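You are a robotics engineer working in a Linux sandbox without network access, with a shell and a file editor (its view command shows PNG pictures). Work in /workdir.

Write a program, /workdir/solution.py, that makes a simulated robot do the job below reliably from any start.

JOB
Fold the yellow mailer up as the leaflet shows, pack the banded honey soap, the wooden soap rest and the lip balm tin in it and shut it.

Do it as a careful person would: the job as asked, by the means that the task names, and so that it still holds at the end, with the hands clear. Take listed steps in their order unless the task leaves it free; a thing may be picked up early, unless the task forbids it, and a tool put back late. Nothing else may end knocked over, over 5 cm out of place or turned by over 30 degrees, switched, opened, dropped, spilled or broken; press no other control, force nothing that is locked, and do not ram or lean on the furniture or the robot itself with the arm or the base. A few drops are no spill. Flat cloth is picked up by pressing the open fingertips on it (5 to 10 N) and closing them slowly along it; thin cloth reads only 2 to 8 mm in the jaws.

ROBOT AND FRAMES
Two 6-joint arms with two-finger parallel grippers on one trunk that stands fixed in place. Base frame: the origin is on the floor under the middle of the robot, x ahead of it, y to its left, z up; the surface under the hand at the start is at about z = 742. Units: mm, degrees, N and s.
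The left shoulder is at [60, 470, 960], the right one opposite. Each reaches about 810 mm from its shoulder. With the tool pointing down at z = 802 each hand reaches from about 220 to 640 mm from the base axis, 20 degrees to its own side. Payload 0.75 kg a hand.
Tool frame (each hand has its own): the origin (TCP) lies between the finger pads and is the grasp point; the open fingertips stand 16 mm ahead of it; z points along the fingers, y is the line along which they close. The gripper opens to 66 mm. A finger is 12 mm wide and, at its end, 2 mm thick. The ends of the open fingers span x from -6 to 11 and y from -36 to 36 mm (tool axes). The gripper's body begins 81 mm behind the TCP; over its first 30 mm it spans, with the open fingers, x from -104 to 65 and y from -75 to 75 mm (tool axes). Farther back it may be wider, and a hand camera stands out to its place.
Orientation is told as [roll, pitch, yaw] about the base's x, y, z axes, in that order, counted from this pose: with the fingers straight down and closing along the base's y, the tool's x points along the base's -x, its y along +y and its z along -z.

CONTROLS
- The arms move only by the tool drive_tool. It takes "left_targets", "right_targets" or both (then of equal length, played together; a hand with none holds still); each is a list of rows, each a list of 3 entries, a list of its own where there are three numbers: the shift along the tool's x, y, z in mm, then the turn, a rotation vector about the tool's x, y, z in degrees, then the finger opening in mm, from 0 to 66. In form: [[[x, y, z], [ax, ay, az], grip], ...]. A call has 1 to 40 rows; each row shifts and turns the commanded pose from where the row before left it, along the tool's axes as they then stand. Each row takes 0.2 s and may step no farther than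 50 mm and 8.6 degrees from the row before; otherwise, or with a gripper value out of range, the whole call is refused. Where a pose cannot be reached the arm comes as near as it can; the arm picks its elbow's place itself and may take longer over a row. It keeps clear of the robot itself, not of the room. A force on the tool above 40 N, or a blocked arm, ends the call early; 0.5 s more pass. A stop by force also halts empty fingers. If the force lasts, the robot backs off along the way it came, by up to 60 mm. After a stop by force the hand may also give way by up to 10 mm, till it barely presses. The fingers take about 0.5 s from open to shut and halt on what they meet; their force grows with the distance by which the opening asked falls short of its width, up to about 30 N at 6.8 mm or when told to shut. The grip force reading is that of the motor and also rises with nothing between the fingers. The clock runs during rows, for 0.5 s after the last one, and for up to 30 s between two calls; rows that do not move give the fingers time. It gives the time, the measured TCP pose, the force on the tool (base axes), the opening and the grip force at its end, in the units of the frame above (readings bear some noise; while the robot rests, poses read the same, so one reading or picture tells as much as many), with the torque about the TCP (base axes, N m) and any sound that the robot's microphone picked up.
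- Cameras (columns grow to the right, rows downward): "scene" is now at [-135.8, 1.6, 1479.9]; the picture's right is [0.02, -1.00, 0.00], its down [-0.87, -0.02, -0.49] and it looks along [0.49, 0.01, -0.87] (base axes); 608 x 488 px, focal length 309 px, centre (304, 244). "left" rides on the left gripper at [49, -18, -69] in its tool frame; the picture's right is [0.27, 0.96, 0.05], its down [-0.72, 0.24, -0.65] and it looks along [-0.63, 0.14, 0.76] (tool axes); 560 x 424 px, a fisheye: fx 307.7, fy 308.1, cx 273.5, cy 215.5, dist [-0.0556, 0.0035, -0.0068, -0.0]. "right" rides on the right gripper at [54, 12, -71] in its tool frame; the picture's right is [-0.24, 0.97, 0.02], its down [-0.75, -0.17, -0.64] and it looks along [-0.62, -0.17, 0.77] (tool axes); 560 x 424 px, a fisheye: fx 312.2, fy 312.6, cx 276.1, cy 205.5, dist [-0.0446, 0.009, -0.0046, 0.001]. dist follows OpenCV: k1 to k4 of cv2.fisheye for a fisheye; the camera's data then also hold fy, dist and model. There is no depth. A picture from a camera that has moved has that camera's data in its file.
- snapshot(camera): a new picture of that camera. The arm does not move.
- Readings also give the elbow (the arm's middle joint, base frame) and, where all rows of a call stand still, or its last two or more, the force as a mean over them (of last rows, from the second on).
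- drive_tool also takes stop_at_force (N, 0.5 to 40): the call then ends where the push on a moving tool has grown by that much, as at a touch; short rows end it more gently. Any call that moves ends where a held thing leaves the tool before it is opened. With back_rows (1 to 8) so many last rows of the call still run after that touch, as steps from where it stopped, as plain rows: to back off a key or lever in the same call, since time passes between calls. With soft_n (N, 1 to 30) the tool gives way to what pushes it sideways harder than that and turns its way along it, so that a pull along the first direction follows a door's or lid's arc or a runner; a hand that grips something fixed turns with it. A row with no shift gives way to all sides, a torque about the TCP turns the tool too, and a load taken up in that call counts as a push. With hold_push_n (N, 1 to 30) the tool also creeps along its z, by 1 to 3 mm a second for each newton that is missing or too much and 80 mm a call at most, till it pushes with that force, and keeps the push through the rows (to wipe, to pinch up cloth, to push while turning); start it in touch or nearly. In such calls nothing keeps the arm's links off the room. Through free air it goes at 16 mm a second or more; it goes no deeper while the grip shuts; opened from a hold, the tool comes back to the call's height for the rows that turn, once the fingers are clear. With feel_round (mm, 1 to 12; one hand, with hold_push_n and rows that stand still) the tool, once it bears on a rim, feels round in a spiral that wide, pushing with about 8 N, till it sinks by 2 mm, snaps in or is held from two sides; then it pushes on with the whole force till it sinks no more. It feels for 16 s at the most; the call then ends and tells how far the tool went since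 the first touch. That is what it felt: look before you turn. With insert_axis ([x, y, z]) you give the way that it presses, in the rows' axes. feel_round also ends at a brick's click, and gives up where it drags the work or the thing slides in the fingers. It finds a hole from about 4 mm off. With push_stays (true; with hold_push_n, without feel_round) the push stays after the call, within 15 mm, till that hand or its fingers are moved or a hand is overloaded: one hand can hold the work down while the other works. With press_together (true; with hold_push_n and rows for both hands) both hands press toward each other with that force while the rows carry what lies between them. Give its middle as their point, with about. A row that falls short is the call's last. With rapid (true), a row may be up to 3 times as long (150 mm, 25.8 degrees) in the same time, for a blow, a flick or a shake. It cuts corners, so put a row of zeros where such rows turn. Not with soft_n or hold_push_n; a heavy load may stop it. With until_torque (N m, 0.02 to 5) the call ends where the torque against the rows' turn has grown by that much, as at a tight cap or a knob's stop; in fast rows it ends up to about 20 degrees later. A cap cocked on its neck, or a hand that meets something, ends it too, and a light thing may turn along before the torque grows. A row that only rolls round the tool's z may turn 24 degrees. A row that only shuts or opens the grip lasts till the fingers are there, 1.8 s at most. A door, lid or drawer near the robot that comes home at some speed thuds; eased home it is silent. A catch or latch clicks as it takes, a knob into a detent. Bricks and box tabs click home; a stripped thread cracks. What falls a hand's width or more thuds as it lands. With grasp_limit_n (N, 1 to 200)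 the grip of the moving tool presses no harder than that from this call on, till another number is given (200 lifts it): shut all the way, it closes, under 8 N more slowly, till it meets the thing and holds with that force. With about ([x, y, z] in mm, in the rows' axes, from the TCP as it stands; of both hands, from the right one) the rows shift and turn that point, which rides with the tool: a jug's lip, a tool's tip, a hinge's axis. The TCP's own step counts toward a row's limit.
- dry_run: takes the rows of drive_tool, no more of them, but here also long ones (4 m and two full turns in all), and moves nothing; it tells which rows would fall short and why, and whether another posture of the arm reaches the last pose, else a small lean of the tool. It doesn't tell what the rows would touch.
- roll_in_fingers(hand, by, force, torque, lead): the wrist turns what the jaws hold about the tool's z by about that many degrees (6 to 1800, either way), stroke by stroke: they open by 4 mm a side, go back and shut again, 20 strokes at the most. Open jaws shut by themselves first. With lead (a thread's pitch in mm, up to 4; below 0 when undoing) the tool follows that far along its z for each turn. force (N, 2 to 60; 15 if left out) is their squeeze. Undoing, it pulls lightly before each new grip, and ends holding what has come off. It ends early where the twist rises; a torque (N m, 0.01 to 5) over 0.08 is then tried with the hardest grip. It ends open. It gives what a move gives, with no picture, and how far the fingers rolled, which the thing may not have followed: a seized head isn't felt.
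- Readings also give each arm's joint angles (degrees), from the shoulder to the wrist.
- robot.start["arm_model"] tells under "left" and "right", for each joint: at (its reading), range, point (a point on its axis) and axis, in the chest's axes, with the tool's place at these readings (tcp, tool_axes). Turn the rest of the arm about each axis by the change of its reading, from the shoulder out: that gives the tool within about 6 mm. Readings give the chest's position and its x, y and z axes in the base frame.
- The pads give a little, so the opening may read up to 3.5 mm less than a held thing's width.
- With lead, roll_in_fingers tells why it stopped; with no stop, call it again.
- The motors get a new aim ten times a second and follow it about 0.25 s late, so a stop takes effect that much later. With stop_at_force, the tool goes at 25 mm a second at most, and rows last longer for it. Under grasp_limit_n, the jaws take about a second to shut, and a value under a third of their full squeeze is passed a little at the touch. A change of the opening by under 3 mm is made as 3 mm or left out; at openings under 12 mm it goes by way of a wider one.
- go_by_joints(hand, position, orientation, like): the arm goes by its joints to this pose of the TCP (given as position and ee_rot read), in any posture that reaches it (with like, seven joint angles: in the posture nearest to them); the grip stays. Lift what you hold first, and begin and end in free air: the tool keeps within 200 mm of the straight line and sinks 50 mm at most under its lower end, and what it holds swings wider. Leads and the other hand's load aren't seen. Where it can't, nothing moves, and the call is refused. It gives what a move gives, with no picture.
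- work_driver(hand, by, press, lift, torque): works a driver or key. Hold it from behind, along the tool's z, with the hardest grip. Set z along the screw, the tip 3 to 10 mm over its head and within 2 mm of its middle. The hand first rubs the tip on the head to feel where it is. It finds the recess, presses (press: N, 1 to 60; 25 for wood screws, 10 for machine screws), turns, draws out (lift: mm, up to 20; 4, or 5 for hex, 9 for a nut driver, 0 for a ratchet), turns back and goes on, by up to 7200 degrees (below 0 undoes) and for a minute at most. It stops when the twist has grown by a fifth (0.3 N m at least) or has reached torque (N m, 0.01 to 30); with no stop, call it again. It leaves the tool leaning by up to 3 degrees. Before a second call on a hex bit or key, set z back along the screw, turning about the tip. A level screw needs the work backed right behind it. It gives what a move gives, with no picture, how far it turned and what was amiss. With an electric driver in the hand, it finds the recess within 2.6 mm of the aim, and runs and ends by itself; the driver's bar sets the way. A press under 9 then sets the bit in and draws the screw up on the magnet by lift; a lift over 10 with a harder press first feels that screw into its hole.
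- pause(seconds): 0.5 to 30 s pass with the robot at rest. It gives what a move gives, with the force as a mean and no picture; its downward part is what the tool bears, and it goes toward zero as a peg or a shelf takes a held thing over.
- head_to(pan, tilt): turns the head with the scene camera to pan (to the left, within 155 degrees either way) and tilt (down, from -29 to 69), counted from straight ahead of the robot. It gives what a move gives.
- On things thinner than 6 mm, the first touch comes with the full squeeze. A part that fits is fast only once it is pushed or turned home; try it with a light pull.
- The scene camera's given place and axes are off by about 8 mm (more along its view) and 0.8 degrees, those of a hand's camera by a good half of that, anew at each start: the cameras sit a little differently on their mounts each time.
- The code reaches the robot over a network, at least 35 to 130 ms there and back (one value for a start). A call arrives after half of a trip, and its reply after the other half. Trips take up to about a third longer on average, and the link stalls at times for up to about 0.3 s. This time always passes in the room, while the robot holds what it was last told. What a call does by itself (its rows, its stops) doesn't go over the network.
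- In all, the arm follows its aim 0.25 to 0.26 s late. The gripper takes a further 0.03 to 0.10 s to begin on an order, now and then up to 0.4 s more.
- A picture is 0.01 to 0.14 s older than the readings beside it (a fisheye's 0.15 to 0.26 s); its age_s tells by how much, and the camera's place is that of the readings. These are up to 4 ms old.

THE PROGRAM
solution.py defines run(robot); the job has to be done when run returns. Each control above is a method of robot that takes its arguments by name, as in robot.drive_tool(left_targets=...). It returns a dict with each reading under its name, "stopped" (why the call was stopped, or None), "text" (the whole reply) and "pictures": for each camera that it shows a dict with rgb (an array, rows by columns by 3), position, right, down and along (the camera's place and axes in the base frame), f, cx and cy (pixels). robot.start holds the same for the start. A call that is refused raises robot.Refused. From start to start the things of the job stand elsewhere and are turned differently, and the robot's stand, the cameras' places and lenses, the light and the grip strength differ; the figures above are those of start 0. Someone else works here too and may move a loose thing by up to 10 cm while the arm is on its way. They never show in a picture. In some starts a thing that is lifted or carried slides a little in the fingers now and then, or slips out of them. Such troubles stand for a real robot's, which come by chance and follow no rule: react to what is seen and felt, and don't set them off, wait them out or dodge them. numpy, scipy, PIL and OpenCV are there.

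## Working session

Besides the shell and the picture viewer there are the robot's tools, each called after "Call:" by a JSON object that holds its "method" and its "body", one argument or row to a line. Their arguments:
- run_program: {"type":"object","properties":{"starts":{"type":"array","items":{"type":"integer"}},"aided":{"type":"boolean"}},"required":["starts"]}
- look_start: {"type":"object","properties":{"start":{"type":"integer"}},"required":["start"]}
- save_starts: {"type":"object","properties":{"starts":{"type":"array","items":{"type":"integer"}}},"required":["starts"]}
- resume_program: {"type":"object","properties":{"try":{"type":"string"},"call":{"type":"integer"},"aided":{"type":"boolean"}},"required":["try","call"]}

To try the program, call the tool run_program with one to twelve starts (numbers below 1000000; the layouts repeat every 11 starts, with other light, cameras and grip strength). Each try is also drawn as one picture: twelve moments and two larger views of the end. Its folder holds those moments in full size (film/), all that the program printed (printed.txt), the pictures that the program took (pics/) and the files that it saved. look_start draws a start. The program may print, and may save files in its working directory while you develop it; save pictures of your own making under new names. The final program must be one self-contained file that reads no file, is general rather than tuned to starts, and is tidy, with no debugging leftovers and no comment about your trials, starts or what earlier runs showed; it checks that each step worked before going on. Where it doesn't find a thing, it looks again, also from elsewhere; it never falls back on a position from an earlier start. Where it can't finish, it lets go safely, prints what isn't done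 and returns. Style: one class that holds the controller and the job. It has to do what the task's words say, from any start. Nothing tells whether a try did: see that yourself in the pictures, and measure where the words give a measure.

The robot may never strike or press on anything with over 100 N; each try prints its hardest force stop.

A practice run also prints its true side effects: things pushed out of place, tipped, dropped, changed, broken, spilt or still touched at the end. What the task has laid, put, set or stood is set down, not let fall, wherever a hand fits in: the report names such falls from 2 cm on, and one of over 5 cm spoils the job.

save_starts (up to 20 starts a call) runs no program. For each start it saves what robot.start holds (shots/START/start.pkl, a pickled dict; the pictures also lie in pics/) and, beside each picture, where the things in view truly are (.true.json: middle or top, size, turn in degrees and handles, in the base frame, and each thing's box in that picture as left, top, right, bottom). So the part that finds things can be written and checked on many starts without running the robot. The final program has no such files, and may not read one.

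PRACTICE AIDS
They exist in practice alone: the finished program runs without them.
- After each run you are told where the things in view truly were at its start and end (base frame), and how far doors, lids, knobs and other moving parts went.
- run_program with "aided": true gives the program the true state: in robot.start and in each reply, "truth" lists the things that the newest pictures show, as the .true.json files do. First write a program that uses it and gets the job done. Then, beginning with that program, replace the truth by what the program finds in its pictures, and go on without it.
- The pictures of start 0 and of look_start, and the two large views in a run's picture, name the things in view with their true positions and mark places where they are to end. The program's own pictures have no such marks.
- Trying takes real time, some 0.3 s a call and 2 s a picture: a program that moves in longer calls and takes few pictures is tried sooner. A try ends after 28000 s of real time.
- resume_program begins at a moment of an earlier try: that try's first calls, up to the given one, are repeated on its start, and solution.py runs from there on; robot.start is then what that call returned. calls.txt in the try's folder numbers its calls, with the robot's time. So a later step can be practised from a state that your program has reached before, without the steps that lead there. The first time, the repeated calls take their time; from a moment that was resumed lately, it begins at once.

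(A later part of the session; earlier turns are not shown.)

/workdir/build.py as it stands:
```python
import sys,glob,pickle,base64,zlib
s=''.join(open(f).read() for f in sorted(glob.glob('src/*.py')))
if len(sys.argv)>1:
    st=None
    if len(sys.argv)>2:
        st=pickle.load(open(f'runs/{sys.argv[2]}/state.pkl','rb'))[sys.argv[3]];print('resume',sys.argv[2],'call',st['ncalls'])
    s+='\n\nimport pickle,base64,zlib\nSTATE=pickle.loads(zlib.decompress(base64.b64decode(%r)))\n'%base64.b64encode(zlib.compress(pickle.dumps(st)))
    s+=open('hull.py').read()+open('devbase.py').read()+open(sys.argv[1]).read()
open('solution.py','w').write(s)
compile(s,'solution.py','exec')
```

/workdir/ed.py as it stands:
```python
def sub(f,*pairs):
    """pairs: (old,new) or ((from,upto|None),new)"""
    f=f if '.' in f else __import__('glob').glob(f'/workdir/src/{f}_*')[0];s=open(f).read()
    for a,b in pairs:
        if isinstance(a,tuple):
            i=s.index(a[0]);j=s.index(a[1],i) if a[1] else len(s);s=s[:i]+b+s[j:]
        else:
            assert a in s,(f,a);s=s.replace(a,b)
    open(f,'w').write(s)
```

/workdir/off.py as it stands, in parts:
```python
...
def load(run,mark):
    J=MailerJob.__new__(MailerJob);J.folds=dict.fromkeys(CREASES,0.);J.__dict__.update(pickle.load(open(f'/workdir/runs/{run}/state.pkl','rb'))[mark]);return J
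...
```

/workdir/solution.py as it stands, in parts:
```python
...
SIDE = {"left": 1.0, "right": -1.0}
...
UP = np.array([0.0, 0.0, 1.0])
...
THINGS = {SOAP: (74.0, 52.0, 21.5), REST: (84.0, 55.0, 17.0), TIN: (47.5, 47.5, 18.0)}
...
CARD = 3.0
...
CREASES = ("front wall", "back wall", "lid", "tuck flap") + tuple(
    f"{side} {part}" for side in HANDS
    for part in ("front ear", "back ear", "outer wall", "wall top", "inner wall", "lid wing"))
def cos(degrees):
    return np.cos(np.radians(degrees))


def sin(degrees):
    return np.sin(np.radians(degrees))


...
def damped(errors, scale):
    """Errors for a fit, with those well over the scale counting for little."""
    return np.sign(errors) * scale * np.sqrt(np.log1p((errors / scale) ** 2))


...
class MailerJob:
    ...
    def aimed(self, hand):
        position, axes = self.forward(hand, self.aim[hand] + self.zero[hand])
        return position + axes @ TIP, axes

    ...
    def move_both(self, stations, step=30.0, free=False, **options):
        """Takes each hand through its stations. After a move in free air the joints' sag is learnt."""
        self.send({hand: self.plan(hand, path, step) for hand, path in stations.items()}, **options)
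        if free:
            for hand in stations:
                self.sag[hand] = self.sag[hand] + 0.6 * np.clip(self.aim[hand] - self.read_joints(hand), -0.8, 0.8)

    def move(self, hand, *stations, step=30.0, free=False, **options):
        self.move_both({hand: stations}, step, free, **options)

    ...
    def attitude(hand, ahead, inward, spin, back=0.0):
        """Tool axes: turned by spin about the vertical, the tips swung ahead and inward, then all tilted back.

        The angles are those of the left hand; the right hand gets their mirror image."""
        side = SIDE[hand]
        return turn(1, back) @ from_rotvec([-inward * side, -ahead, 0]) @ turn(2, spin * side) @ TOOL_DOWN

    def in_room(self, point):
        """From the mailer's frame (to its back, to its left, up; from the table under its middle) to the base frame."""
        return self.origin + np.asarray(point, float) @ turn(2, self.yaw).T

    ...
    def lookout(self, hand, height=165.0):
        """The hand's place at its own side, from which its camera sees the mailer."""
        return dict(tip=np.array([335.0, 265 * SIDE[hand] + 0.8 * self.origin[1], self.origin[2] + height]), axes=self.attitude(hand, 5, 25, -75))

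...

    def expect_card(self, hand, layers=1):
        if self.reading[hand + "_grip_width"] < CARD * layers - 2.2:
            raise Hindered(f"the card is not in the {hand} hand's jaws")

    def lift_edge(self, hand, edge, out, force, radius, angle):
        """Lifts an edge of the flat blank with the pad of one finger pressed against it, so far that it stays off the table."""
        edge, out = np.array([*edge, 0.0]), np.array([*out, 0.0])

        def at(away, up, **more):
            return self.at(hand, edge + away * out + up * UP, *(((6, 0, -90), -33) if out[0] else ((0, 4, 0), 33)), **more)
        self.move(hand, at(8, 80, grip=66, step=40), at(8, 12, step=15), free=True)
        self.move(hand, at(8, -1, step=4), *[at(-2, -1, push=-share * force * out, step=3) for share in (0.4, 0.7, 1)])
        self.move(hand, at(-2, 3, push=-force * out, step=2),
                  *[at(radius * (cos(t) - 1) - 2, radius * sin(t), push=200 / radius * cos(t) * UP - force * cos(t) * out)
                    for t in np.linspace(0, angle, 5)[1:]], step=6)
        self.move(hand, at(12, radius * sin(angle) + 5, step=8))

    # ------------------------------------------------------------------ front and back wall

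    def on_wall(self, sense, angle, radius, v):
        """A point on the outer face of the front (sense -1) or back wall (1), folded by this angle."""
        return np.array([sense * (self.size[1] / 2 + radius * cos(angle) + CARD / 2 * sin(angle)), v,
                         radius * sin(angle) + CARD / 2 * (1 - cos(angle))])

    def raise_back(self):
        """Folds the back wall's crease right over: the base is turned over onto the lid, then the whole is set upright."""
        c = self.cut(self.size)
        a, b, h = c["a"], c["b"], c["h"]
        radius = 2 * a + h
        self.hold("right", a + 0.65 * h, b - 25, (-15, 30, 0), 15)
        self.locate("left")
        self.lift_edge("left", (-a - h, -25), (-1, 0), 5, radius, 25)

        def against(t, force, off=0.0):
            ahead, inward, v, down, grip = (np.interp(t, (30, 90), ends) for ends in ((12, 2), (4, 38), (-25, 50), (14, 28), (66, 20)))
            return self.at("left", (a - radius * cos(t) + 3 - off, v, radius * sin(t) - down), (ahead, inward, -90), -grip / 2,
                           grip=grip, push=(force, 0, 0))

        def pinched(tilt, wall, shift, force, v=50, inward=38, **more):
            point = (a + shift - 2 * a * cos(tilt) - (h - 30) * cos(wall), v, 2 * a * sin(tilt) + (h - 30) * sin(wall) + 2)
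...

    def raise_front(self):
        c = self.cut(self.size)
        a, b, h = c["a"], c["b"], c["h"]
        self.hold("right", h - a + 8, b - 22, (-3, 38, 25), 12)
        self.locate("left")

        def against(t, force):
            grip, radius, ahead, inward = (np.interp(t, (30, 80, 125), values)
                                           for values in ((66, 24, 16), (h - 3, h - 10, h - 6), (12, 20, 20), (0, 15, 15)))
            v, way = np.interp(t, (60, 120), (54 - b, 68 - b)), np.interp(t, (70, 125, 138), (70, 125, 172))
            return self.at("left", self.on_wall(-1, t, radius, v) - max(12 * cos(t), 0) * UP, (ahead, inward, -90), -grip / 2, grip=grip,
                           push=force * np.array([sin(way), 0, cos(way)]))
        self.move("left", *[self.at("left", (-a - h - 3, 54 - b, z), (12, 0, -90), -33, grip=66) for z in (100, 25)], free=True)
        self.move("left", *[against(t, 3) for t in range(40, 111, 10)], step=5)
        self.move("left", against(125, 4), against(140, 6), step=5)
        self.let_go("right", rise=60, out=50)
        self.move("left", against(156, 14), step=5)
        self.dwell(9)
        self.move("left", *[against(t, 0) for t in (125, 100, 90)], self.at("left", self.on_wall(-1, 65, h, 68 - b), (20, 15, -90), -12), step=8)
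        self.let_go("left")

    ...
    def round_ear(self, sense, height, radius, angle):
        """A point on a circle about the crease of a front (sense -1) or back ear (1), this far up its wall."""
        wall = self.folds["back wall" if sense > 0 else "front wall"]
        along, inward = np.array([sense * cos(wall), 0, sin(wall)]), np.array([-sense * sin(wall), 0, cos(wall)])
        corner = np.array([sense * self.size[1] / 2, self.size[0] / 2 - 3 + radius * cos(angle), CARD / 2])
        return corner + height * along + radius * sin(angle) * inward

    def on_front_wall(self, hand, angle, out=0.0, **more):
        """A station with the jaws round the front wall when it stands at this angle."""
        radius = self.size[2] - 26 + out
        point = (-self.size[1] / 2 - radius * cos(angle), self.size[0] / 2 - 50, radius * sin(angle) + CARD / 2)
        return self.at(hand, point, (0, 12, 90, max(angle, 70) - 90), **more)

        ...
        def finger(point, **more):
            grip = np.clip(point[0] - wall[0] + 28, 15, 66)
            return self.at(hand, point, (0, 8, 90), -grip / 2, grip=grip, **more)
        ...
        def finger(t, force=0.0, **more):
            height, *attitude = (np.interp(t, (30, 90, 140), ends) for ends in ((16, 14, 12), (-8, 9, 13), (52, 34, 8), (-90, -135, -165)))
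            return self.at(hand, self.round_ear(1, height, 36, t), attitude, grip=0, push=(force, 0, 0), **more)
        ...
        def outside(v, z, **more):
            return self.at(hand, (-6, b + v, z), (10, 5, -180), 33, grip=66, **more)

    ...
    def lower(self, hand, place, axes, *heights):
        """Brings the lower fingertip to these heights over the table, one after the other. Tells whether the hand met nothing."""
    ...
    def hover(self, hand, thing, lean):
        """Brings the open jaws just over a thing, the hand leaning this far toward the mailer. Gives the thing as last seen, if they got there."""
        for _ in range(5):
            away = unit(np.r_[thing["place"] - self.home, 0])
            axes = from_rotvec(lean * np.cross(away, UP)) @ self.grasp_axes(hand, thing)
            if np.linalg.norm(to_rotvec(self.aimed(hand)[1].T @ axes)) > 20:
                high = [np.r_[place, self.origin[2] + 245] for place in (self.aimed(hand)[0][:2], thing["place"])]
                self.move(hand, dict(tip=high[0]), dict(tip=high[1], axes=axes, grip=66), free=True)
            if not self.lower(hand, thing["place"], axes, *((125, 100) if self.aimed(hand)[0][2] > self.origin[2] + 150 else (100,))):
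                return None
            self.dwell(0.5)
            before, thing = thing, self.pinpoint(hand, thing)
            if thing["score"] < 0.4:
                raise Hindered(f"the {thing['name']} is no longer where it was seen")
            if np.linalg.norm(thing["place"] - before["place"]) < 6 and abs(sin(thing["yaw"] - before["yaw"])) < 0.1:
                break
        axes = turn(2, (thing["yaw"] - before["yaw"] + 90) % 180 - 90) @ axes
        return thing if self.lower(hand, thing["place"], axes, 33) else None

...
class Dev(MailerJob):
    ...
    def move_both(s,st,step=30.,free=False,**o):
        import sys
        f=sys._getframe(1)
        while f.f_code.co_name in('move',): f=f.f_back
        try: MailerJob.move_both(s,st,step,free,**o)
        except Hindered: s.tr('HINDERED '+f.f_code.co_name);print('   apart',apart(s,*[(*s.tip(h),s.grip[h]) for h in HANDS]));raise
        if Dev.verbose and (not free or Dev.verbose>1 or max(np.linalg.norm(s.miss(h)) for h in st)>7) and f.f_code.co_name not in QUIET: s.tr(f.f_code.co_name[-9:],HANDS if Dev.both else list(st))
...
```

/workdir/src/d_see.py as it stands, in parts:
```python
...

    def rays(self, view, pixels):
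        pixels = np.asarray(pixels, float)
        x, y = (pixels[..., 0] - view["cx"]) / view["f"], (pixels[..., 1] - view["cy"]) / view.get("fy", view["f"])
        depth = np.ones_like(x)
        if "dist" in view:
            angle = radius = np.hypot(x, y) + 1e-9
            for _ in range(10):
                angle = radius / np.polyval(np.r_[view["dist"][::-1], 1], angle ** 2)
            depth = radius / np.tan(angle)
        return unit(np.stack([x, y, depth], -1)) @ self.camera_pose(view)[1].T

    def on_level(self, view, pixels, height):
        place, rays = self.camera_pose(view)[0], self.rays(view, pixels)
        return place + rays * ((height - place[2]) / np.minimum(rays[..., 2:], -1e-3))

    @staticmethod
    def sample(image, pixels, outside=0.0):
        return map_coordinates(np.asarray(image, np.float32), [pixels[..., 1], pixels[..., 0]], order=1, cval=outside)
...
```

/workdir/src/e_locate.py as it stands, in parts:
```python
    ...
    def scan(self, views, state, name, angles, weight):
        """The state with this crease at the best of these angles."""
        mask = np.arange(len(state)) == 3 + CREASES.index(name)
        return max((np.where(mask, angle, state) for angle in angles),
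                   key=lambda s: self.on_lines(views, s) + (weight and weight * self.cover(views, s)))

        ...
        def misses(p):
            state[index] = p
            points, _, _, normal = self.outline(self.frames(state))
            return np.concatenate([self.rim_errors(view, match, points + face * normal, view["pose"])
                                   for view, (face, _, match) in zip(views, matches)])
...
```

Call:
{"method": "run_program", "body": {
  "starts": [40,42,43,44,45],
  "aided": true
}}

```text
start 40: the program ran to its end; ended at 1207 s after 495 calls; force stops 0; side effects: none; picture: runs/071_start40/film.png
truly, at the start (base frame, mm): yellow mailer middle [315.0, -46.0, 746.0], turned -92.0 degrees; banded honey soap middle [414.0, 356.0, 756.0], turned 8.0 degrees; yellow mailer inside top [320.0, -46.0, 747.0], turned -92.0 degrees; wooden soap rest middle [434.0, -347.0, 753.0], turned 163.0 degrees; lip balm tin middle [307.0, -301.0, 753.0], turned -76.0 degrees; yellow mailer right inner wall middle [308.0, -246.0, 746.0], turned to 0.0 degrees (shut 90.0, open 0.0); yellow mailer right wall top middle [310.0, -214.0, 746.0], turned to 0.0 degrees (shut 90.0, open 0.0); yellow mailer right outer wall middle [311.0, -181.0, 746.0], turned to 0.0 degrees (shut 90.0, open 0.0); yellow mailer right back ear middle [395.0, -175.0, 746.0], turned to 0.0 degrees (shut 90.0, open 0.0); yellow mailer right front ear middle [228.0, -169.0, 746.0], turned to -0.0 degrees (shut 90.0, open 0.0); yellow mailer left front ear middle [236.0, 83.0, 746.0], turned to -0.0 degrees (shut 90.0, open 0.0); yellow mailer left outer wall middle [320.0, 89.0, 746.0], turned to -0.0 degrees (shut 90.0, open 0.0); yellow mailer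 left wall top middle [321.0, 122.0, 746.0], turned to 0.0 degrees (shut 90.0, open 0.0); yellow mailer left inner wall middle [322.0, 155.0, 746.0], turned to 0.0 degrees (shut 90.0, open 0.0); yellow mailer right lid wing middle [480.0, -167.0, 746.0], turned to 0.0 degrees (shut 90.0, open 0.0); yellow mailer front wall middle [231.0, -43.0, 746.0], turned to 0.0 degrees (shut 90.0, open 0.0)
truly, at the end (base frame, mm): yellow mailer right wall top middle [359.0, -112.0, 805.0], turned to 92.9 degrees (shut 90.0, open 0.0); yellow mailer left wall top middle [374.0, 91.0, 805.0], turned to 92.8 degrees (shut 90.0, open 0.0); yellow mailer right outer wall middle [359.0, -115.0, 776.0], turned to 89.5 degrees (shut 90.0, open 0.0); yellow mailer right inner wall middle [359.0, -108.0, 776.0], turned to 86.4 degrees (shut 90.0, open 0.0); yellow mailer left outer wall middle [374.0, 94.0, 776.0], turned to 89.5 degrees (shut 90.0, open 0.0); yellow mailer right lid wing middle [361.0, -101.0, 781.0], turned to 99.0 degrees (shut 90.0, open 0.0); yellow mailer left inner wall middle [374.0, 87.0, 776.0], turned to 86.6 degrees (shut 90.0, open 0.0); yellow mailer lid middle [367.0, -11.0, 803.0], turned to 91.2 degrees (shut 90.0, open 0.0); yellow mailer front wall middle [311.0, -6.0, 775.0], turned to 89.1 degrees (shut 90.0, open 0.0)
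truly, parts that move: yellow mailer right inner wall turns from 90 (shut) to 0 (open) degrees: 0 at the start, 0 to 109.4 on the way, 86.4 at the end; yellow mailer right wall top turns from 90 (shut) to 0 (open) degrees: 0 at the start, 0 to 98.8 on the way, 92.9 at the end; yellow mailer right outer wall turns from 90 (shut) to 0 (open) degrees: 0 at the start, -0.5 to 90.6 on the way, 89.5 at the end; yellow mailer right back ear turns from 90 (shut) to 0 (open) degrees: 0 at the start, 0 to 172 on the way, 89.5 at the end; yellow mailer right front ear turns from 90 (shut) to 0 (open) degrees: -0 at the start, -74.4 to 172 on the way, 89.5 at the end; yellow mailer left front ear turns from 90 (shut) to 0 (open) degrees: -0 at the start, -74.4 to 172 on the way, 89.5 at the end; yellow mailer left outer wall turns from 90 (shut) to 0 (open) degrees: -0 at the start, -2.3 to 90.5 on the way, 89.5 at the end; yellow mailer left wall top turns from 90 (shut) to 0 (open) degrees: 0 at the start, 0 to 98.2 on the way, 92.8 at the end

start 42: the program ran to its end; ended at 1218 s after 512 calls; force stops 0; side effects: none; picture: runs/071_start42/film.png
truly, at the start (base frame, mm): yellow mailer middle [364.0, 71.0, 732.0], turned -77.0 degrees; banded honey soap middle [410.0, 439.0, 742.0], turned 116.0 degrees; yellow mailer inside top [368.0, 72.0, 734.0], turned -77.0 degrees; wooden soap rest middle [544.0, -169.0, 740.0], turned -102.0 degrees; lip balm tin middle [427.0, -184.0, 739.0], turned -75.0 degrees; yellow mailer right front ear middle [310.0, -72.0, 732.0], turned to -0.0 degrees (shut 90.0, open 0.0); yellow mailer right outer wall middle [395.0, -63.0, 732.0], turned to 0.0 degrees (shut 90.0, open 0.0); yellow mailer right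 wall top middle [402.0, -96.0, 732.0], turned to 0.0 degrees (shut 90.0, open 0.0); yellow mailer right inner wall middle [410.0, -129.0, 732.0], turned to 0.0 degrees (shut 90.0, open 0.0); yellow mailer right back ear middle [475.0, -34.0, 732.0], turned to 0.0 degrees (shut 90.0, open 0.0); yellow mailer front wall middle [280.0, 52.0, 732.0], turned to 0.0 degrees (shut 90.0, open 0.0); yellow mailer left outer wall middle [334.0, 205.0, 732.0], turned to -0.0 degrees (shut 90.0, open 0.0); yellow mailer left wall top middle [326.0, 238.0, 732.0], turned to 0.0 degrees (shut 90.0, open 0.0); yellow mailer left back ear middle [419.0, 214.0, 732.0], turned to 0.0 degrees (shut 90.0, open 0.0); yellow mailer left inner wall middle [319.0, 271.0, 732.0], turned to 0.0 degrees (shut 90.0, open 0.0); yellow mailer back wall middle [448.0, 90.0, 732.0], turned to -0.0 degrees (shut 90.0, open 0.0)
truly, at the end (base frame, mm): yellow mailer right wall top middle [378.0, -105.0, 794.0], turned to 92.6 degrees (shut 90.0, open 0.0); yellow mailer left wall top middle [386.0, 102.0, 794.0], turned to 92.8 degrees (shut 90.0, open 0.0); yellow mailer right outer wall middle [378.0, -108.0, 763.0], turned to 89.6 degrees (shut 90.0, open 0.0); yellow mailer right inner wall middle [378.0, -101.0, 763.0], turned to 86.7 degrees (shut 90.0, open 0.0); yellow mailer left outer wall middle [386.0, 105.0, 763.0], turned to 89.6 degrees (shut 90.0, open 0.0); yellow mailer left inner wall middle [386.0, 98.0, 763.0], turned to 86.5 degrees (shut 90.0, open 0.0); yellow mailer lid middle [382.0, -1.0, 792.0], turned to 91.3 degrees (shut 90.0, open 0.0); yellow mailer front wall middle [326.0, 1.0, 763.0], turned to 89.2 degrees (shut 90.0, open 0.0); kitchen roll middle [433.0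, 637.0, 846.0], turned -45.0 degrees; mailer leaflet middle [735.0, 425.0, 864.0], turned -74.0 degrees; carrot soap middle [390.0, -243.0, 474.0], turned -87.0 degrees; charcoal soap middle [395.0, -297.0, 474.0], turned -85.0 degrees; lavender soap middle [400.0, -351.0, 474.0], turned -83.0 degrees
truly, parts that move: yellow mailer right front ear turns from 90 (shut) to 0 (open) degrees: -0 at the start, -78.2 to 172 on the way, 89.5 at the end; yellow mailer right outer wall turns from 90 (shut) to 0 (open) degrees: 0 at the start, 0 to 90.5 on the way, 89.6 at the end; yellow mailer right wall top turns from 90 (shut) to 0 (open) degrees: 0 at the start, 0 to 99.1 on the way, 92.6 at the end; yellow mailer right inner wall turns from 90 (shut) to 0 (open) degrees: 0 at the start, 0 to 109.4 on the way, 86.7 at the end; yellow mailer right back ear turns from 90 (shut) to 0 (open) degrees: 0 at the start, 0 to 172 on the way, 89.5 at the end; yellow mailer front wall turns from 90 (shut) to 0 (open) degrees: 0 at the start, -19.5 to 162.5 on the way, 89.2 at the end; yellow mailer left outer wall turns from 90 (shut) to 0 (open) degrees: -0 at the start, -1.6 to 90.5 on the way, 89.6 at the end; yellow mailer left wall top turns from 90 (shut) to 0 (open) degrees: 0 at the start, 0 to 98.9 on the way, 92.8 at the end

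start 43: the program ran to its end; ended at 1297 s after 553 calls; force stops 0; side effects: none; picture: runs/071_start43/film.png
truly, at the start (base frame, mm): yellow mailer middle [368.0, 118.0, 733.0], turned -85.0 degrees; banded honey soap middle [434.0, 524.0, 742.0], turned 175.0 degrees; yellow mailer inside top [372.0, 119.0, 734.0], turned -85.0 degrees; wooden soap rest middle [546.0, -174.0, 740.0], turned -18.0 degrees; lip balm tin middle [383.0, -188.0, 741.0], turned -109.0 degrees; yellow mailer right wall top middle [382.0, -43.0, 733.0], turned to 0.0 degrees (shut 90.0, open 0.0); yellow mailer right outer wall middle [379.0, -12.0, 733.0], turned to -0.0 degrees (shut 90.0, open 0.0); yellow mailer right inner wall middle [384.0, -73.0, 733.0], turned to 0.0 degrees (shut 90.0, open 0.0); yellow mailer right front ear middle [297.0, -12.0, 733.0], turned to -0.0 degrees (shut 90.0, open 0.0); yellow mailer left inner wall middle [353.0, 310.0, 733.0], turned to 0.0 degrees (shut 90.0, open 0.0); yellow mailer left wall top middle [355.0, 279.0, 733.0], turned to 0.0 degrees (shut 90.0, open 0.0); yellow mailer left outer wall middle [358.0, 248.0, 733.0], turned to -0.0 degrees (shut 90.0, open 0.0); yellow mailer right back ear middle [460.0, 2.0, 733.0], turned to 0.0 degrees (shut 90.0, open 0.0); yellow mailer left back ear middle [440.0, 248.0, 733.0], turned to 0.0 degrees (shut 90.0, open 0.0); yellow mailer left front ear middle [277.0, 235.0, 733.0], turned to -0.0 degrees (shut 90.0, open 0.0); yellow mailer front wall middle [286.0, 111.0, 733.0], turned to 0.0 degrees (shut 90.0, open 0.0)
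truly, at the end (base frame, mm): yellow mailer right wall top middle [359.0, -96.0, 788.0], turned to 93.3 degrees (shut 90.0, open 0.0); yellow mailer left wall top middle [365.0, 104.0, 788.0], turned to 92.6 degrees (shut 90.0, open 0.0); yellow mailer right outer wall middle [359.0, -99.0, 761.0], turned to 89.5 degrees (shut 90.0, open 0.0); yellow mailer left outer wall middle [365.0, 107.0, 761.0], turned to 89.5 degrees (shut 90.0, open 0.0); yellow mailer right inner wall middle [360.0, -92.0, 760.0], turned to 86.0 degrees (shut 90.0, open 0.0); yellow mailer right lid wing middle [360.0, -84.0, 766.0], turned to 98.5 degrees (shut 90.0, open 0.0); yellow mailer left inner wall middle [365.0, 100.0, 761.0], turned to 86.6 degrees (shut 90.0, open 0.0); yellow mailer lid middle [362.0, 4.0, 786.0], turned to 91.1 degrees (shut 90.0, open 0.0); yellow mailer front wall middle [306.0, 6.0, 760.0], turned to 89.1 degrees (shut 90.0, open 0.0); kitchen roll middle [292.0, 665.0, 846.0], turned -111.0 degrees; surface cleaner bottle middle [724.0, -278.0, 844.0], turned 138.0 degrees; charcoal soap middle [383.0, -277.0, 476.0], turned -87.0 degrees; carrot soap middle [381.0, -222.0, 476.0], turned -89.0 degrees; lavender soap middle [386.0, -332.0, 476.0], turned -85.0 degrees
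truly, parts that move: yellow mailer right wall top turns from 90 (shut) to 0 (open) degrees: 0 at the start, 0 to 98.2 on the way, 93.3 at the end; yellow mailer right outer wall turns from 90 (shut) to 0 (open) degrees: -0 at the start, -0 to 90.5 on the way, 89.5 at the end; yellow mailer right inner wall turns from 90 (shut) to 0 (open) degrees: 0 at the start, 0 to 105.6 on the way, 86 at the end; yellow mailer right front ear turns from 90 (shut) to 0 (open) degrees: -0 at the start, -75.4 to 172 on the way, 89.5 at the end; yellow mailer left inner wall turns from 90 (shut) to 0 (open) degrees: 0 at the start, 0 to 101.7 on the way, 86.6 at the end; yellow mailer left wall top turns from 90 (shut) to 0 (open) degrees: 0 at the start, 0 to 99 on the way, 92.6 at the end; yellow mailer left outer wall turns from 90 (shut) to 0 (open) degrees: -0 at the start, -1.9 to 90.5 on the way, 89.5 at the end; yellow mailer right back ear turns from 90 (shut) to 0 (open) degrees: 0 at the start, 0 to 172 on the way, 89.5 at the end

start 44: the program ran to its end; ended at 1147 s after 485 calls; force stops 0; side effects: none; picture: runs/071_start44/film.png
truly, at the start (base frame, mm): yellow mailer middle [333.0, -40.0, 744.0], turned -99.0 degrees; banded honey soap middle [450.0, 317.0, 753.0], turned 56.0 degrees; yellow mailer inside top [337.0, -41.0, 745.0], turned -99.0 degrees; wooden soap rest middle [491.0, -316.0, 751.0], turned 89.0 degrees; lip balm tin middle [370.0, -297.0, 752.0], turned -73.0 degrees; yellow mailer left outer wall middle [355.0, 95.0, 744.0], turned to -0.0 degrees (shut 90.0, open 0.0); yellow mailer left wall top middle [360.0, 128.0, 744.0], turned to 0.0 degrees (shut 90.0, open 0.0); yellow mailer left front ear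 middle [268.0, 99.0, 744.0], turned to -0.0 degrees (shut 90.0, open 0.0); yellow mailer left inner wall middle [365.0, 161.0, 744.0], turned to 0.0 degrees (shut 90.0, open 0.0); yellow mailer left back ear middle [438.0, 72.0, 744.0], turned to 0.0 degrees (shut 90.0, open 0.0); yellow mailer front wall middle [246.0, -26.0, 744.0], turned to 0.0 degrees (shut 90.0, open 0.0); yellow mailer back wall middle [419.0, -55.0, 744.0], turned to -0.0 degrees (shut 90.0, open 0.0); yellow mailer left lid wing middle [523.0, 47.0, 744.0], turned to 0.0 degrees (shut 90.0, open 0.0); yellow mailer right wall top middle [305.0, -209.0, 744.0], turned to 0.0 degrees (shut 90.0, open 0.0); yellow mailer right inner wall middle [300.0, -242.0, 744.0], turned to 0.0 degrees (shut 90.0, open 0.0); yellow mailer right outer wall middle [311.0, -175.0, 744.0], turned to 0.0 degrees (shut 90.0, open 0.0)
truly, at the end (base frame, mm): yellow mailer right wall top middle [353.0, -109.0, 805.0], turned to 91.5 degrees (shut 90.0, open 0.0); yellow mailer left wall top middle [374.0, 96.0, 805.0], turned to 93.2 degrees (shut 90.0, open 0.0); yellow mailer right outer wall middle [352.0, -112.0, 775.0], turned to 89.6 degrees (shut 90.0, open 0.0); yellow mailer left outer wall middle [374.0, 99.0, 775.0], turned to 89.6 degrees (shut 90.0, open 0.0); yellow mailer right inner wall middle [353.0, -105.0, 775.0], turned to 87.8 degrees (shut 90.0, open 0.0); yellow mailer right lid wing middle [354.0, -97.0, 780.0], turned to 99.3 degrees (shut 90.0, open 0.0); yellow mailer left inner wall middle [374.0, 92.0, 775.0], turned to 86.1 degrees (shut 90.0, open 0.0); yellow mailer lid middle [363.0, -7.0, 803.0], turned to 91.2 degrees (shut 90.0, open 0.0); yellow mailer front wall middle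 [306.0, -1.0, 774.0], turned to 89.2 degrees (shut 90.0, open 0.0); surface cleaner bottle middle [467.0, 537.0, 855.0], turned 35.0 degrees; mailer leaflet middle [698.0, 383.0, 875.0], turned -90.0 degrees; soda crystals tub middle [711.0, -449.0, 798.0], turned -81.0 degrees
truly, parts that move: yellow mailer left outer wall turns from 90 (shut) to 0 (open) degrees: -0 at the start, -2.2 to 90.5 on the way, 89.6 at the end; yellow mailer left wall top turns from 90 (shut) to 0 (open) degrees: 0 at the start, 0 to 98.4 on the way, 93.2 at the end; yellow mailer left front ear turns from 90 (shut) to 0 (open) degrees: -0 at the start, -74.8 to 172 on the way, 89.5 at the end; yellow mailer left inner wall turns from 90 (shut) to 0 (open) degrees: 0 at the start, 0 to 101.1 on the way, 86.1 at the end; yellow mailer left back ear turns from 90 (shut) to 0 (open) degrees: 0 at the start, -0.1 to 172 on the way, 89.5 at the end; yellow mailer front wall turns from 90 (shut) to 0 (open) degrees: 0 at the start, -22.8 to 161.5 on the way, 89.2 at the end; yellow mailer back wall turns from 90 (shut) to 0 (open) degrees: -0 at the start, -0 to 137.1 on the way, 91.2 at the end; yellow mailer left lid wing turns from 90 (shut) to 0 (open) degrees: 0 at the start, 0 to 168.6 on the way, 99 at the end

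start 45: the program ran to its end; ended at 1242 s after 527 calls; force stops 0; side effects: none; picture: runs/071_start45/film.png
truly, at the start (base frame, mm): yellow mailer middle [423.0, 119.0, 744.0], turned -65.0 degrees; banded honey soap middle [352.0, 433.0, 753.0], turned 85.0 degrees; yellow mailer inside top [426.0, 121.0, 745.0], turned -65.0 degrees; wooden soap rest middle [537.0, -208.0, 751.0], turned -123.0 degrees; lip balm tin middle [364.0, -221.0, 751.0], turned -66.0 degrees; yellow mailer left outer wall middle [366.0, 241.0, 744.0], turned to -0.0 degrees (shut 90.0, open 0.0); yellow mailer left wall top middle [353.0, 270.0, 744.0], turned to 0.0 degrees (shut 90.0, open 0.0); yellow mailer left front ear middle [301.0, 199.0, 744.0], turned to -0.0 degrees (shut 90.0, open 0.0); yellow mailer left back ear middle [441.0, 264.0, 744.0], turned to 0.0 degrees (shut 90.0, open 0.0); yellow mailer left inner wall middle [339.0, 299.0, 744.0], turned to 0.0 degrees (shut 90.0, open 0.0); yellow mailer front wall middle [352.0, 86.0, 744.0], turned to -0.0 degrees (shut 90.0, open 0.0); yellow mailer back wall middle [495.0, 153.0, 744.0], turned to -0.0 degrees (shut 90.0, open 0.0); yellow mailer right front ear middle [405.0, -26.0, 744.0], turned to -0.0 degrees (shut 90.0, open 0.0); yellow mailer left lid wing middle [516.0, 289.0, 744.0], turned to 0.0 degrees (shut 90.0, open 0.0); yellow mailer lid middle [565.0, 185.0, 744.0], turned to -0.0 degrees (shut 90.0, open 0.0); yellow mailer right outer wall middle [480.0, -3.0, 744.0], turned to -0.0 degrees (shut 90.0, open 0.0)
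truly, at the end (base frame, mm): yellow mailer left wall top middle [371.0, 101.0, 801.0], turned to 92.9 degrees (shut 90.0, open 0.0); yellow mailer right wall top middle [373.0, -103.0, 801.0], turned to 91.9 degrees (shut 90.0, open 0.0); yellow mailer left outer wall middle [371.0, 104.0, 773.0], turned to 89.5 degrees (shut 90.0, open 0.0); yellow mailer right outer wall middle [373.0, -107.0, 773.0], turned to 89.5 degrees (shut 90.0, open 0.0); yellow mailer left inner wall middle [371.0, 97.0, 773.0], turned to 86.4 degrees (shut 90.0, open 0.0); yellow mailer right inner wall middle [373.0, -99.0, 773.0], turned to 87.4 degrees (shut 90.0, open 0.0); yellow mailer lid middle [372.0, -1.0, 799.0], turned to 91.5 degrees (shut 90.0, open 0.0); yellow mailer front wall middle [322.0, -2.0, 772.0], turned to 89.2 degrees (shut 90.0, open 0.0); surface cleaner bottle middle [484.0, 630.0, 854.0], turned -107.0 degrees; soda crystals tub middle [715.0, -339.0, 798.0], turned 99.0 degrees
truly, parts that move: yellow mailer left outer wall turns from 90 (shut) to 0 (open) degrees: -0 at the start, -1.2 to 90.5 on the way, 89.5 at the end; yellow mailer left wall top turns from 90 (shut) to 0 (open) degrees: 0 at the start, 0 to 99.1 on the way, 92.9 at the end; yellow mailer left front ear turns from 90 (shut) to 0 (open) degrees: -0 at the start, -75.1 to 172 on the way, 89.4 at the end; yellow mailer left back ear turns from 90 (shut) to 0 (open) degrees: 0 at the start, -0.1 to 172 on the way, 89.4 at the end; yellow mailer left inner wall turns from 90 (shut) to 0 (open) degrees: 0 at the start, 0 to 105.6 on the way, 86.4 at the end; yellow mailer front wall turns from 90 (shut) to 0 (open) degrees: -0 at the start, -15.9 to 161.6 on the way, 89.2 at the end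; yellow mailer back wall turns from 90 (shut) to 0 (open) degrees: -0 at the start, -0 to 135.7 on the way, 91.3 at the end; yellow mailer right front ear turns from 90 (shut) to 0 (open) degrees: -0 at the start, -75.1 to 172 on the way, 89.4 at the end
```

```bash
cd /workdir && ./q 5 150 | grep -v SURVEY
```

```text
## 071_start40
-1: RETRY drawing the blank into place
-1: RETRY drawing the blank into place
1: RETRY folding the front wall
16: DONE 17 {'right lid wing': 99, 'left lid wing': 100}
## 071_start42
1: RETRY folding the front wall
8: 324 loc a0.86 384,-1,0 fw83 bw90 low88 row42 rwt3 VERR fw83/88
8: 331 loc a0.85 384,-1,0 fw83 bw90 low88 row42 rwt2 VERR fw83/88
16: DONE 17 {'left lid wing': 98, 'right lid wing': 98}
## 071_start43
-1: 66 HINDERED: the fingers missed the lip balm tin
-1: RETRY setting the lip balm tin aside
-1: RETRY drawing the blank into place
1: RETRY folding the front wall
16: DONE 17 {'left lid wing': 98, 'right lid wing': 98}
## 071_start44
1: RETRY folding the front wall
16: DONE 17 {'left lid wing': 99, 'right lid wing': 99}
## 071_start45
-1: RETRY drawing the blank into place
1: RETRY folding the front wall
9: 370 loc a0.88 378,1,1 fw85 bw90 row88 VERR fw85/89
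16: DONE 17 {'left lid wing': 100, 'right lid wing': 97}
```

```bash
cd /workdir; for r in 40 44; do ./s 071_start$r 1 1 150 | grep -v 'hold:\|g66\|g19\|g20:[12]'; done; ./s 071_start43 -1 -1 120 | grep 'pin\|pick'
```

```text
>> 1 raise the front wall
160 loc a0.80 388,9,1 fw60 bw70
163 ise_front: L[-12 -39 39] m[-5 -2 -1] F[-6 6 12] g16:0 <fm0/fw 0> fw=139 lfe=-7 rfe=-7
165 ise_front: L[-2 -42 31] m[-2 -4 4] F[-8 6 22] g16:2 <fp0/fw -1,fm0/fw 0> box[12 -1 0] fw=146 lfe=-18 rfe=-18
167 ise_front: L[-66 -36 58] m[5 2 -1] F[2 -3 -1] g23:0 <fp0/fw -1> box[9 7 0] y-1 fw=82
172 loc a0.89 396,17,0 fw82 bw70 lfe-18 rfe-18
RETRY folding the front wall
183 loc a0.80 397,18,0 fw82 bw70
186 ise_front: L[-8 -35 36] m[-1 2 -4] F[-3 3 10] g16:0 <fm0/fw 0> fw=145 lfe=-24 rfe=-24
188 ise_front: L[1 -38 31] m[0 -1 4] F[-7 8 24] g15:0 <fm0/fw 0> box[4 -1 0] y2 fw=151 lfe=-35 rfe=-35
190 ise_front: L[-67 -36 57] m[4 2 -2] F[1 -3 -2] g21:0 <fp3/fw 1> fw=87 lfe=-41 rfe=-41
195 loc a0.92 397,17,1 fw86 bw70 lfe-42 rfe-42
>> 1 raise the front wall
161 loc a0.78 391,0,-2 fw58 bw70
164 ise_front: L[-14 -41 38] m[-6 -4 -3] F[-3 3 10] g16:0 <fp6/fw 1,fm0/fw -1> box[3 3 0] y-1 fw=137 lfe=-3 rfe=-3
166 ise_front: L[-5 -43 33] m[-6 -5 5] F[-8 5 24] g15:0 <fp3/fw -1,fm0/fw -1> box[9 1 0] y0 fw=144 lfe=-14 rfe=-14
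168 ise_front: L[-71 -37 59] m[2 0 -2] F[2 -4 -2] g21:0 <fp0/fw -1> box[7 8 0] y-1 fw=81 lfe=-21 rfe=-21
173 loc a0.87 398,7,-3 fw81 bw70 lfe-21 rfe-20
RETRY folding the front wall
184 loc a0.82 399,8,-3 fw81 bw70
187 ise_front: L[-7 -36 36] m[1 1 -5] F[-3 5 8] g15:0 <fm0/fw -1> fw=146 lfe=-26 rfe=-26
189 ise_front: L[2 -38 30] m[1 -1 2] F[-8 9 24] g15:0 <fm0/fw -1> box[5 -1 0] y2 fw=153 lfe=-40 rfe=-40
191 ise_front: L[-71 -37 58] m[2 0 -2] F[3 -3 0] g23:0 <fp0/fw -1> box[0 -4 0] y1 fw=86
196 loc a0.89 398,3,-2 fw85 bw70 lfe-41 rfe-40
61 pin tin 0.77>0.86 [387. -192.] y0 w44 err[-3. 0.3] y-70 w45.0
65 pick: R[-13 -307 3] m[-1 -1 -2] F[0 -1 1] g0:22 
66 pick: R[-14 -305 65] m[-1 1 0] F[1 0 -2] g66:0 
85 pin tin 0.76>0.86 [346. -146.] y0 w44 err[-1. 1.3] y-71 w45.0
91 pick: R[-52 -259 4] m[-2 -2 -1] F[-2 -2 9] g43:28 
92 pick: R[-52 -259 13] m[-2 -2 -2] F[1 2 -2] g43:28 
109 pin rest 0.87>0.88 [552. -179.] y162 w56 err[-1. 0.7] y1 w56.0
112 pin rest 0.88>0.87 [552. -180.] y162 w56 err[-1. -1.7] y1 w56.0
118 pick: R[152 -308 4] m[-1 -1 -1] F[-4 -1 2] g55:27 
119 pick: R[151 -308 12] m[-2 -2 -3] F[2 1 -2] g55:28 
```

```bash
cd /workdir; python3 build.py && awk 'length>136{print FNR": "length": "$0}' solution.py | sed 's/:  */: /g' | cut -c1-200; python3 -m pyflakes solution.py 2>&1 | head; python3 - <<'E'
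import re,json,glob,collections
s=open('solution.py').read()
print([n for n in set(re.findall(r'def (\w+)',s)+re.findall(r'^([A-Z_]+) =',s,re.M)+re.findall(r'self\.(\w+) =',s)) if len(re.findall(r'\b'+n+r'\b',s))<2])
C=collections.Counter()
for f in glob.glob('shots/*/**/*scene.true.json',recursive=True):
    j=json.load(open(f))
    for t in (j if isinstance(j,list) else j.get('things',j.get('truth'))):
        if t['name'] in('banded honey soap','wooden soap rest','lip balm tin'): C[t['name'],t.get('tilt'),round(t['size'][2]/5)]+=1
print(C)
E
```

```text
324: 146: return dict(tip=np.array([335.0, 265 * SIDE[hand] + 0.8 * self.origin[1], self.origin[2] + height]), axes=self.attitude(hand, 5, 25, -75))
328: 142: self.move_both({h: [dict(tip=self.aimed(h)[0] + 30 * UP), self.lookout(h), dict(grip=66, wait=2)] for h in hands}, step=40, free=True)
756: 140: left = misses(least_squares(lambda p: np.r_[damped(misses(p), reach / 5), (p - first[index]) / 10], state[index], max_nfev=8).x)
785: 195: state = self.scan(views, state, name, np.arange(-60 if "ear" in name else 0, 92 if "wall" in name or name == "lid" else 112, 5), 2 if name in CREASES[2:4] or "outer" in name else 0.1)
799: 144: places = [np.r_[x, y, yaw, before[3:]] for x in range(260, 561, 50) for y in range(-250, 251, 50) for yaw in range(-60, 61, 20)]
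844: 143: scores = sum(cv2.filter2D(layer, -1, picture[..., k]) for k, layer in enumerate(layers)) / np.sqrt(spread + 0.002 * area.sum())
848: 144: best = dict(name=name, score=scores[spot], place=np.array([x[spot], y[spot]]), yaw=yaw, size=np.array(THINGS[name]) * scale)
892: 141: side_wall, back_ear = (self.in_room((u, (c["b"] + v) * SIDE[hand], 0)) for u, v in ((15, c["h"] / 2), (c["a"] + c["h"] / 2, 12)))
991: 137: return self.at("left", self.on_wall(-1, t, radius, v) - max(12 * cos(t), 0) * UP, (ahead, inward, -90), -grip / 2, grip=grip,
999: 145: self.move("left", *[against(t, 0) for t in (125, 100, 90)], self.at("left", self.on_wall(-1, 65, h, 68 - b), (20, 15, -90), -12), step=8)
1049: 139: height, *attitude = (np.interp(t, (30, 90, 140), ends) for ends in ((16, 14, 12), (-8, 9, 13), (52, 34, 8), (-90, -135, -165)))
1055: 144: self.move(hand, *[finger(t) for t in (140, 110, 80, 60)], self.at(hand, self.round_ear(1, 14, 60, 45) + 70 * UP, (0, 35, -90)), step=12)
1072: 143: self.move_both({holder: [self.on_front_wall(holder, 88, step=4), dict(push=-7 * UP)], hand: [finger(b + radius - 8, 12, 1.5)]}, step=2)
1092: 140: return outside(h * cos(outer) + radius * cos(inner) + 3 * sin(inner), h * sin(outer) + radius * sin(inner) + 3 - 2 * cos(inner))
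1099: 140: self.move(hand, outside(0.8 * end, under + 4), *[finger(*angles) for angles in ((45, 70), (62, 100), (72, 130), (80, 160))], step=8)
1166: 147: """Brings the open jaws just over a thing, the hand leaning this far toward the mailer. Gives the thing as last seen, if they got there."""
1367: 149: self.move(hand, dict(above, tip=above["tip"] + (-20, 220 * SIDE[hand], 15)), above, dict(near_finger(lid, tuck, off=10), step=10), free=True)
python3.13: No module named pyflakes
['__init__', 'on_level']
Counter({('banded honey soap', 0, 4): 33, ('lip balm tin', 0, 4): 30, ('wooden soap rest', 0, 3): 25, ('wooden soap rest', 0, 4): 15, ('lip balm tin', 0, 3): 10, ('banded honey soap', 0, 5): 7})
```

```bash
cd /workdir && python3 - <<'E'
from ed import sub
sub('c',('''        return dict(tip=np.array([335.0, 265 * SIDE[hand] + 0.8 * self.origin[1], self.origin[2] + height]), axes=self.attitude(hand, 5, 25, -75))
''','''        tip = np.array([335.0, 265 * SIDE[hand] + 0.8 * self.origin[1], self.origin[2] + height])
        return dict(tip=tip, axes=self.attitude(hand, 5, 25, -75))
'''),
('''        self.move_both({h: [dict(tip=self.aimed(h)[0] + 30 * UP), self.lookout(h), dict(grip=66, wait=2)] for h in hands}, step=40, free=True)
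''','''        paths = {h: [dict(tip=self.aimed(h)[0] + 30 * UP), self.lookout(h), dict(grip=66, wait=2)] for h in hands}
        self.move_both(paths, step=40, free=True)
'''))
sub('d',(('    def on_level(','    @staticmethod\n    def sample'),''))
s=open('src/d_see.py').read()
if s.count('self.rays(')==0 and not any('self.rays(' in open(f).read() for f in __import__('glob').glob('src/*')):
    sub('d',(('    def rays(','    @staticmethod\n    def sample'),''));print('rays removed')
sub('src/e_locate.py',('''            left = misses(least_squares(lambda p: np.r_[damped(misses(p), reach / 5), (p - first[index]) / 10], state[index], max_nfev=8).x)
''','''            best = least_squares(lambda p: np.r_[damped(misses(p), reach / 5), (p - first[index]) / 10], state[index], max_nfev=8)
            left = misses(best.x)
'''),
('''            state = self.scan(views, state, name, np.arange(-60 if "ear" in name else 0, 92 if "wall" in name or name == "lid" else 112, 5), 2 if name in CREASES[2:4] or "outer" in name else 0.1)
''','''            angles = np.arange(-60 if "ear" in name else 0, 92 if "wall" in name or name == "lid" else 112, 5)
            stands_out = name in ("lid", "tuck flap") or "outer" in name
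            state = self.scan(views, state, name, angles, 2 if stands_out else 0.1)
'''),
('''        """The state with this crease at the best of these angles."""''','''        """The state with this crease at the best of these angles. weight tells how much the covered area counts."""'''),
('''                places = [np.r_[x, y, yaw, before[3:]] for x in range(260, 561, 50) for y in range(-250, 251, 50) for yaw in range(-60, 61, 20)]
''','''                places = [np.r_[x, y, yaw, before[3:]]
                          for x in range(260, 561, 50) for y in range(-250, 251, 50) for yaw in range(-60, 61, 20)]
'''))
sub('src/ee_things.py',('''                scores = sum(cv2.filter2D(layer, -1, picture[..., k]) for k, layer in enumerate(layers)) / np.sqrt(spread + 0.002 * area.sum())
''','''                scores = sum(cv2.filter2D(layer, -1, picture[..., k]) for k, layer in enumerate(layers))
                scores /= np.sqrt(spread + 0.002 * area.sum())
'''),
('''                    best = dict(name=name, score=scores[spot], place=np.array([x[spot], y[spot]]), yaw=yaw, size=np.array(THINGS[name]) * scale)
''','''                    best = dict(name=name, score=scores[spot], place=np.array([x[spot], y[spot]]), yaw=yaw,
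                                size=np.array(THINGS[name]) * scale)
'''))
sub('f',('''            side_wall, back_ear = (self.in_room((u, (c["b"] + v) * SIDE[hand], 0)) for u, v in ((15, c["h"] / 2), (c["a"] + c["h"] / 2, 12)))
''','''            side_wall = self.in_room((15, (c["b"] + c["h"] / 2) * SIDE[hand], 0))
            back_ear = self.in_room((c["a"] + c["h"] / 2, (c["b"] + 12) * SIDE[hand], 0))
'''),
('''            return self.at("left", self.on_wall(-1, t, radius, v) - max(12 * cos(t), 0) * UP, (ahead, inward, -90), -grip / 2, grip=grip,
                           push=force * np.array([sin(way), 0, cos(way)]))
''','''            point = self.on_wall(-1, t, radius, v) - max(12 * cos(t), 0) * UP
            return self.at("left", point, (ahead, inward, -90), -grip / 2, grip=grip, push=force * np.array([sin(way), 0, cos(way)]))
'''),
('''        self.move("left", *[against(t, 0) for t in (125, 100, 90)], self.at("left", self.on_wall(-1, 65, h, 68 - b), (20, 15, -90), -12), step=8)
''','''        self.move("left", *[against(t, 0) for t in (125, 100, 90)],
                  self.at("left", self.on_wall(-1, 65, h, 68 - b), (20, 15, -90), -12), step=8)
'''),
('''    def raise_front(self):
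''','''    def raise_front(self):
        """Pushes the front wall far past upright and holds it there, so that it springs back to about square."""
'''),
('''    def on_wall(self, sense, angle, radius, v):
        """A point on the outer face of the front (sense -1) or back wall (1), folded by this angle."""
        return np.array([sense * (self.size[1] / 2 + radius * cos(angle) + CARD / 2 * sin(angle)), v,
''','''    def on_wall(self, angle, radius, v):
        """A point on the outer face of the front wall, folded by this angle."""
        return np.array([-self.size[1] / 2 - radius * cos(angle) - CARD / 2 * sin(angle), v,
'''),('self.on_wall(-1, ','self.on_wall('),
('''    def expect_card(self, hand, layers=1):
        if self.reading[hand + "_grip_width"] < CARD * layers - 2.2:''','''    def expect_card(self, hand):
        if self.reading[hand + "_grip_width"] < CARD - 2.2:'''),
(('    def lift_edge(','    # ------------------------------------------------------------------ front and back'),'''    def lift_edge(self, hand, edge, force, radius, angle):
        """Lifts the flat blank's front edge with the pad of one finger pressed against it, so far that it stays off the table."""
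        edge, out = np.array([*edge, 0.0]), np.array([-1.0, 0.0, 0.0])

        def at(away, up, **more):
            return self.at(hand, edge + away * out + up * UP, (6, 0, -90), -33, **more)
        self.move(hand, at(8, 80, grip=66, step=40), at(8, 12, step=15), free=True)
        self.move(hand, at(8, -1, step=4), *[at(-2, -1, push=-share * force * out, step=3) for share in (0.4, 0.7, 1)])
        self.move(hand, at(-2, 3, push=-force * out, step=2),
                  *[at(radius * (cos(t) - 1) - 2, radius * sin(t), push=200 / radius * cos(t) * UP - force * cos(t) * out)
                    for t in np.linspace(0, angle, 5)[1:]], step=6)
        self.move(hand, at(12, radius * sin(angle) + 5, step=8))

'''),('(-a - h, -25), (-1, 0), 5,','(-a - h, -25), 5,'))
sub('g',('''            height, *attitude = (np.interp(t, (30, 90, 140), ends) for ends in ((16, 14, 12), (-8, 9, 13), (52, 34, 8), (-90, -135, -165)))
''','''            height, *attitude = (np.interp(t, (30, 90, 140), values)
                                 for values in ((16, 14, 12), (-8, 9, 13), (52, 34, 8), (-90, -135, -165)))
'''),
('''        self.move(hand, *[finger(t) for t in (140, 110, 80, 60)], self.at(hand, self.round_ear(1, 14, 60, 45) + 70 * UP, (0, 35, -90)), step=12)
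''','''        self.move(hand, *[finger(t) for t in (140, 110, 80, 60)],
                  self.at(hand, self.round_ear(1, 14, 60, 45) + 70 * UP, (0, 35, -90)), step=12)
'''))
sub('h',('''        self.move_both({holder: [self.on_front_wall(holder, 88, step=4), dict(push=-7 * UP)], hand: [finger(b + radius - 8, 12, 1.5)]}, step=2)
''','''        self.move_both({holder: [self.on_front_wall(holder, 88, step=4), dict(push=-7 * UP)],
                        hand: [finger(b + radius - 8, 12, 1.5)]}, step=2)
'''),
('''            return outside(h * cos(outer) + radius * cos(inner) + 3 * sin(inner), h * sin(outer) + radius * sin(inner) + 3 - 2 * cos(inner))
''','''            return outside(h * cos(outer) + radius * cos(inner) + 3 * sin(inner),
                           h * sin(outer) + radius * sin(inner) + 3 - 2 * cos(inner))
'''),
('''        self.move(hand, outside(0.8 * end, under + 4), *[finger(*angles) for angles in ((45, 70), (62, 100), (72, 130), (80, 160))], step=8)
''','''        self.move(hand, outside(0.8 * end, under + 4), finger(45, 70), finger(62, 100), finger(72, 130), finger(80, 160), step=8)
'''))
sub('i',('''        """Brings the open jaws just over a thing, the hand leaning this far toward the mailer. Gives the thing as last seen, if they got there."""''',
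'''        """Brings the open jaws just over a thing, the hand leaning this far toward the mailer.

        Gives the thing as it was last seen, or None where the hand met something."""'''),
('''            if not self.lower(hand, thing["place"], axes, *((125, 100) if self.aimed(hand)[0][2] > self.origin[2] + 150 else (100,))):
''','''            heights = (125, 100) if self.aimed(hand)[0][2] > self.origin[2] + 150 else (100,)
            if not self.lower(hand, thing["place"], axes, *heights):
'''))
E
python3 build.py && grep -n "on_wall(" solution.py | cut -c1-90; grep -n -B1 -A1 '# ----' solution.py | grep -v '^[0-9]*-$\|^--$' | cut -c1-110; python3 - <<'E'
import re
s=open('/workdir/solution.py').read()
print([n for n in set(re.findall(r'def (\w+)',s)+re.findall(r'^([A-Z_]+) =',s,re.M)+re.findall(r'self\.(\w+) =',s)) if len(re.findall(r'\b'+n+r'\b',s))<2], len(s.splitlines()))
print(set(re.findall(r'self\.(\w+)\(',s))-set(re.findall(r'def (\w+)',s)))
E
cp solution.py final_v1.py
```

```text
rays removed
937:    def on_wall(self, angle, radius, v):
986:            point = self.on_wall(t, radius, v) - max(12 * cos(t), 0) * UP
995:                  self.at("left", self.on_wall(65, h, 68 - b), (20, 15, -90), -12), st
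119:    # ------------------------------------------------------------------ kinematics
182:    # ------------------------------------------------------------------ motion
358:    # ------------------------------------------------------------------ the mailer's shape
445-        return np.where(inside & (far > 0), far, np.inf).min(0)
446:    # ------------------------------------------------------------------ cameras
505:    # ------------------------------------------------------------------ the flat blank
678:    # ------------------------------------------------------------------ the mailer as it is folded
804:    # ------------------------------------------------------------------ finding the things
868:    # ------------------------------------------------------------------ holding and shifting the mailer
935:    # ------------------------------------------------------------------ front and back wall
998:    # ------------------------------------------------------------------ ears
1055:    # ------------------------------------------------------------------ side walls
1137:    # ------------------------------------------------------------------ packing
1303:    # ------------------------------------------------------------------ lid
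1393:    # ------------------------------------------------------------------ the job
['__init__'] 1594
set()
```

```bash
cd /workdir && sed -i '1i\\' src/d_see.py && python3 build.py && sed -n 444,448p solution.py | cut -c1-80; cp solution.py final_v1.py
```

```text
        inside = (spots @ bounds[..., :2].transpose(0, 2, 1) + bounds[:, None, :
        return np.where(inside & (far > 0), far, np.inf).min(0)

    # ------------------------------------------------------------------ cameras
```

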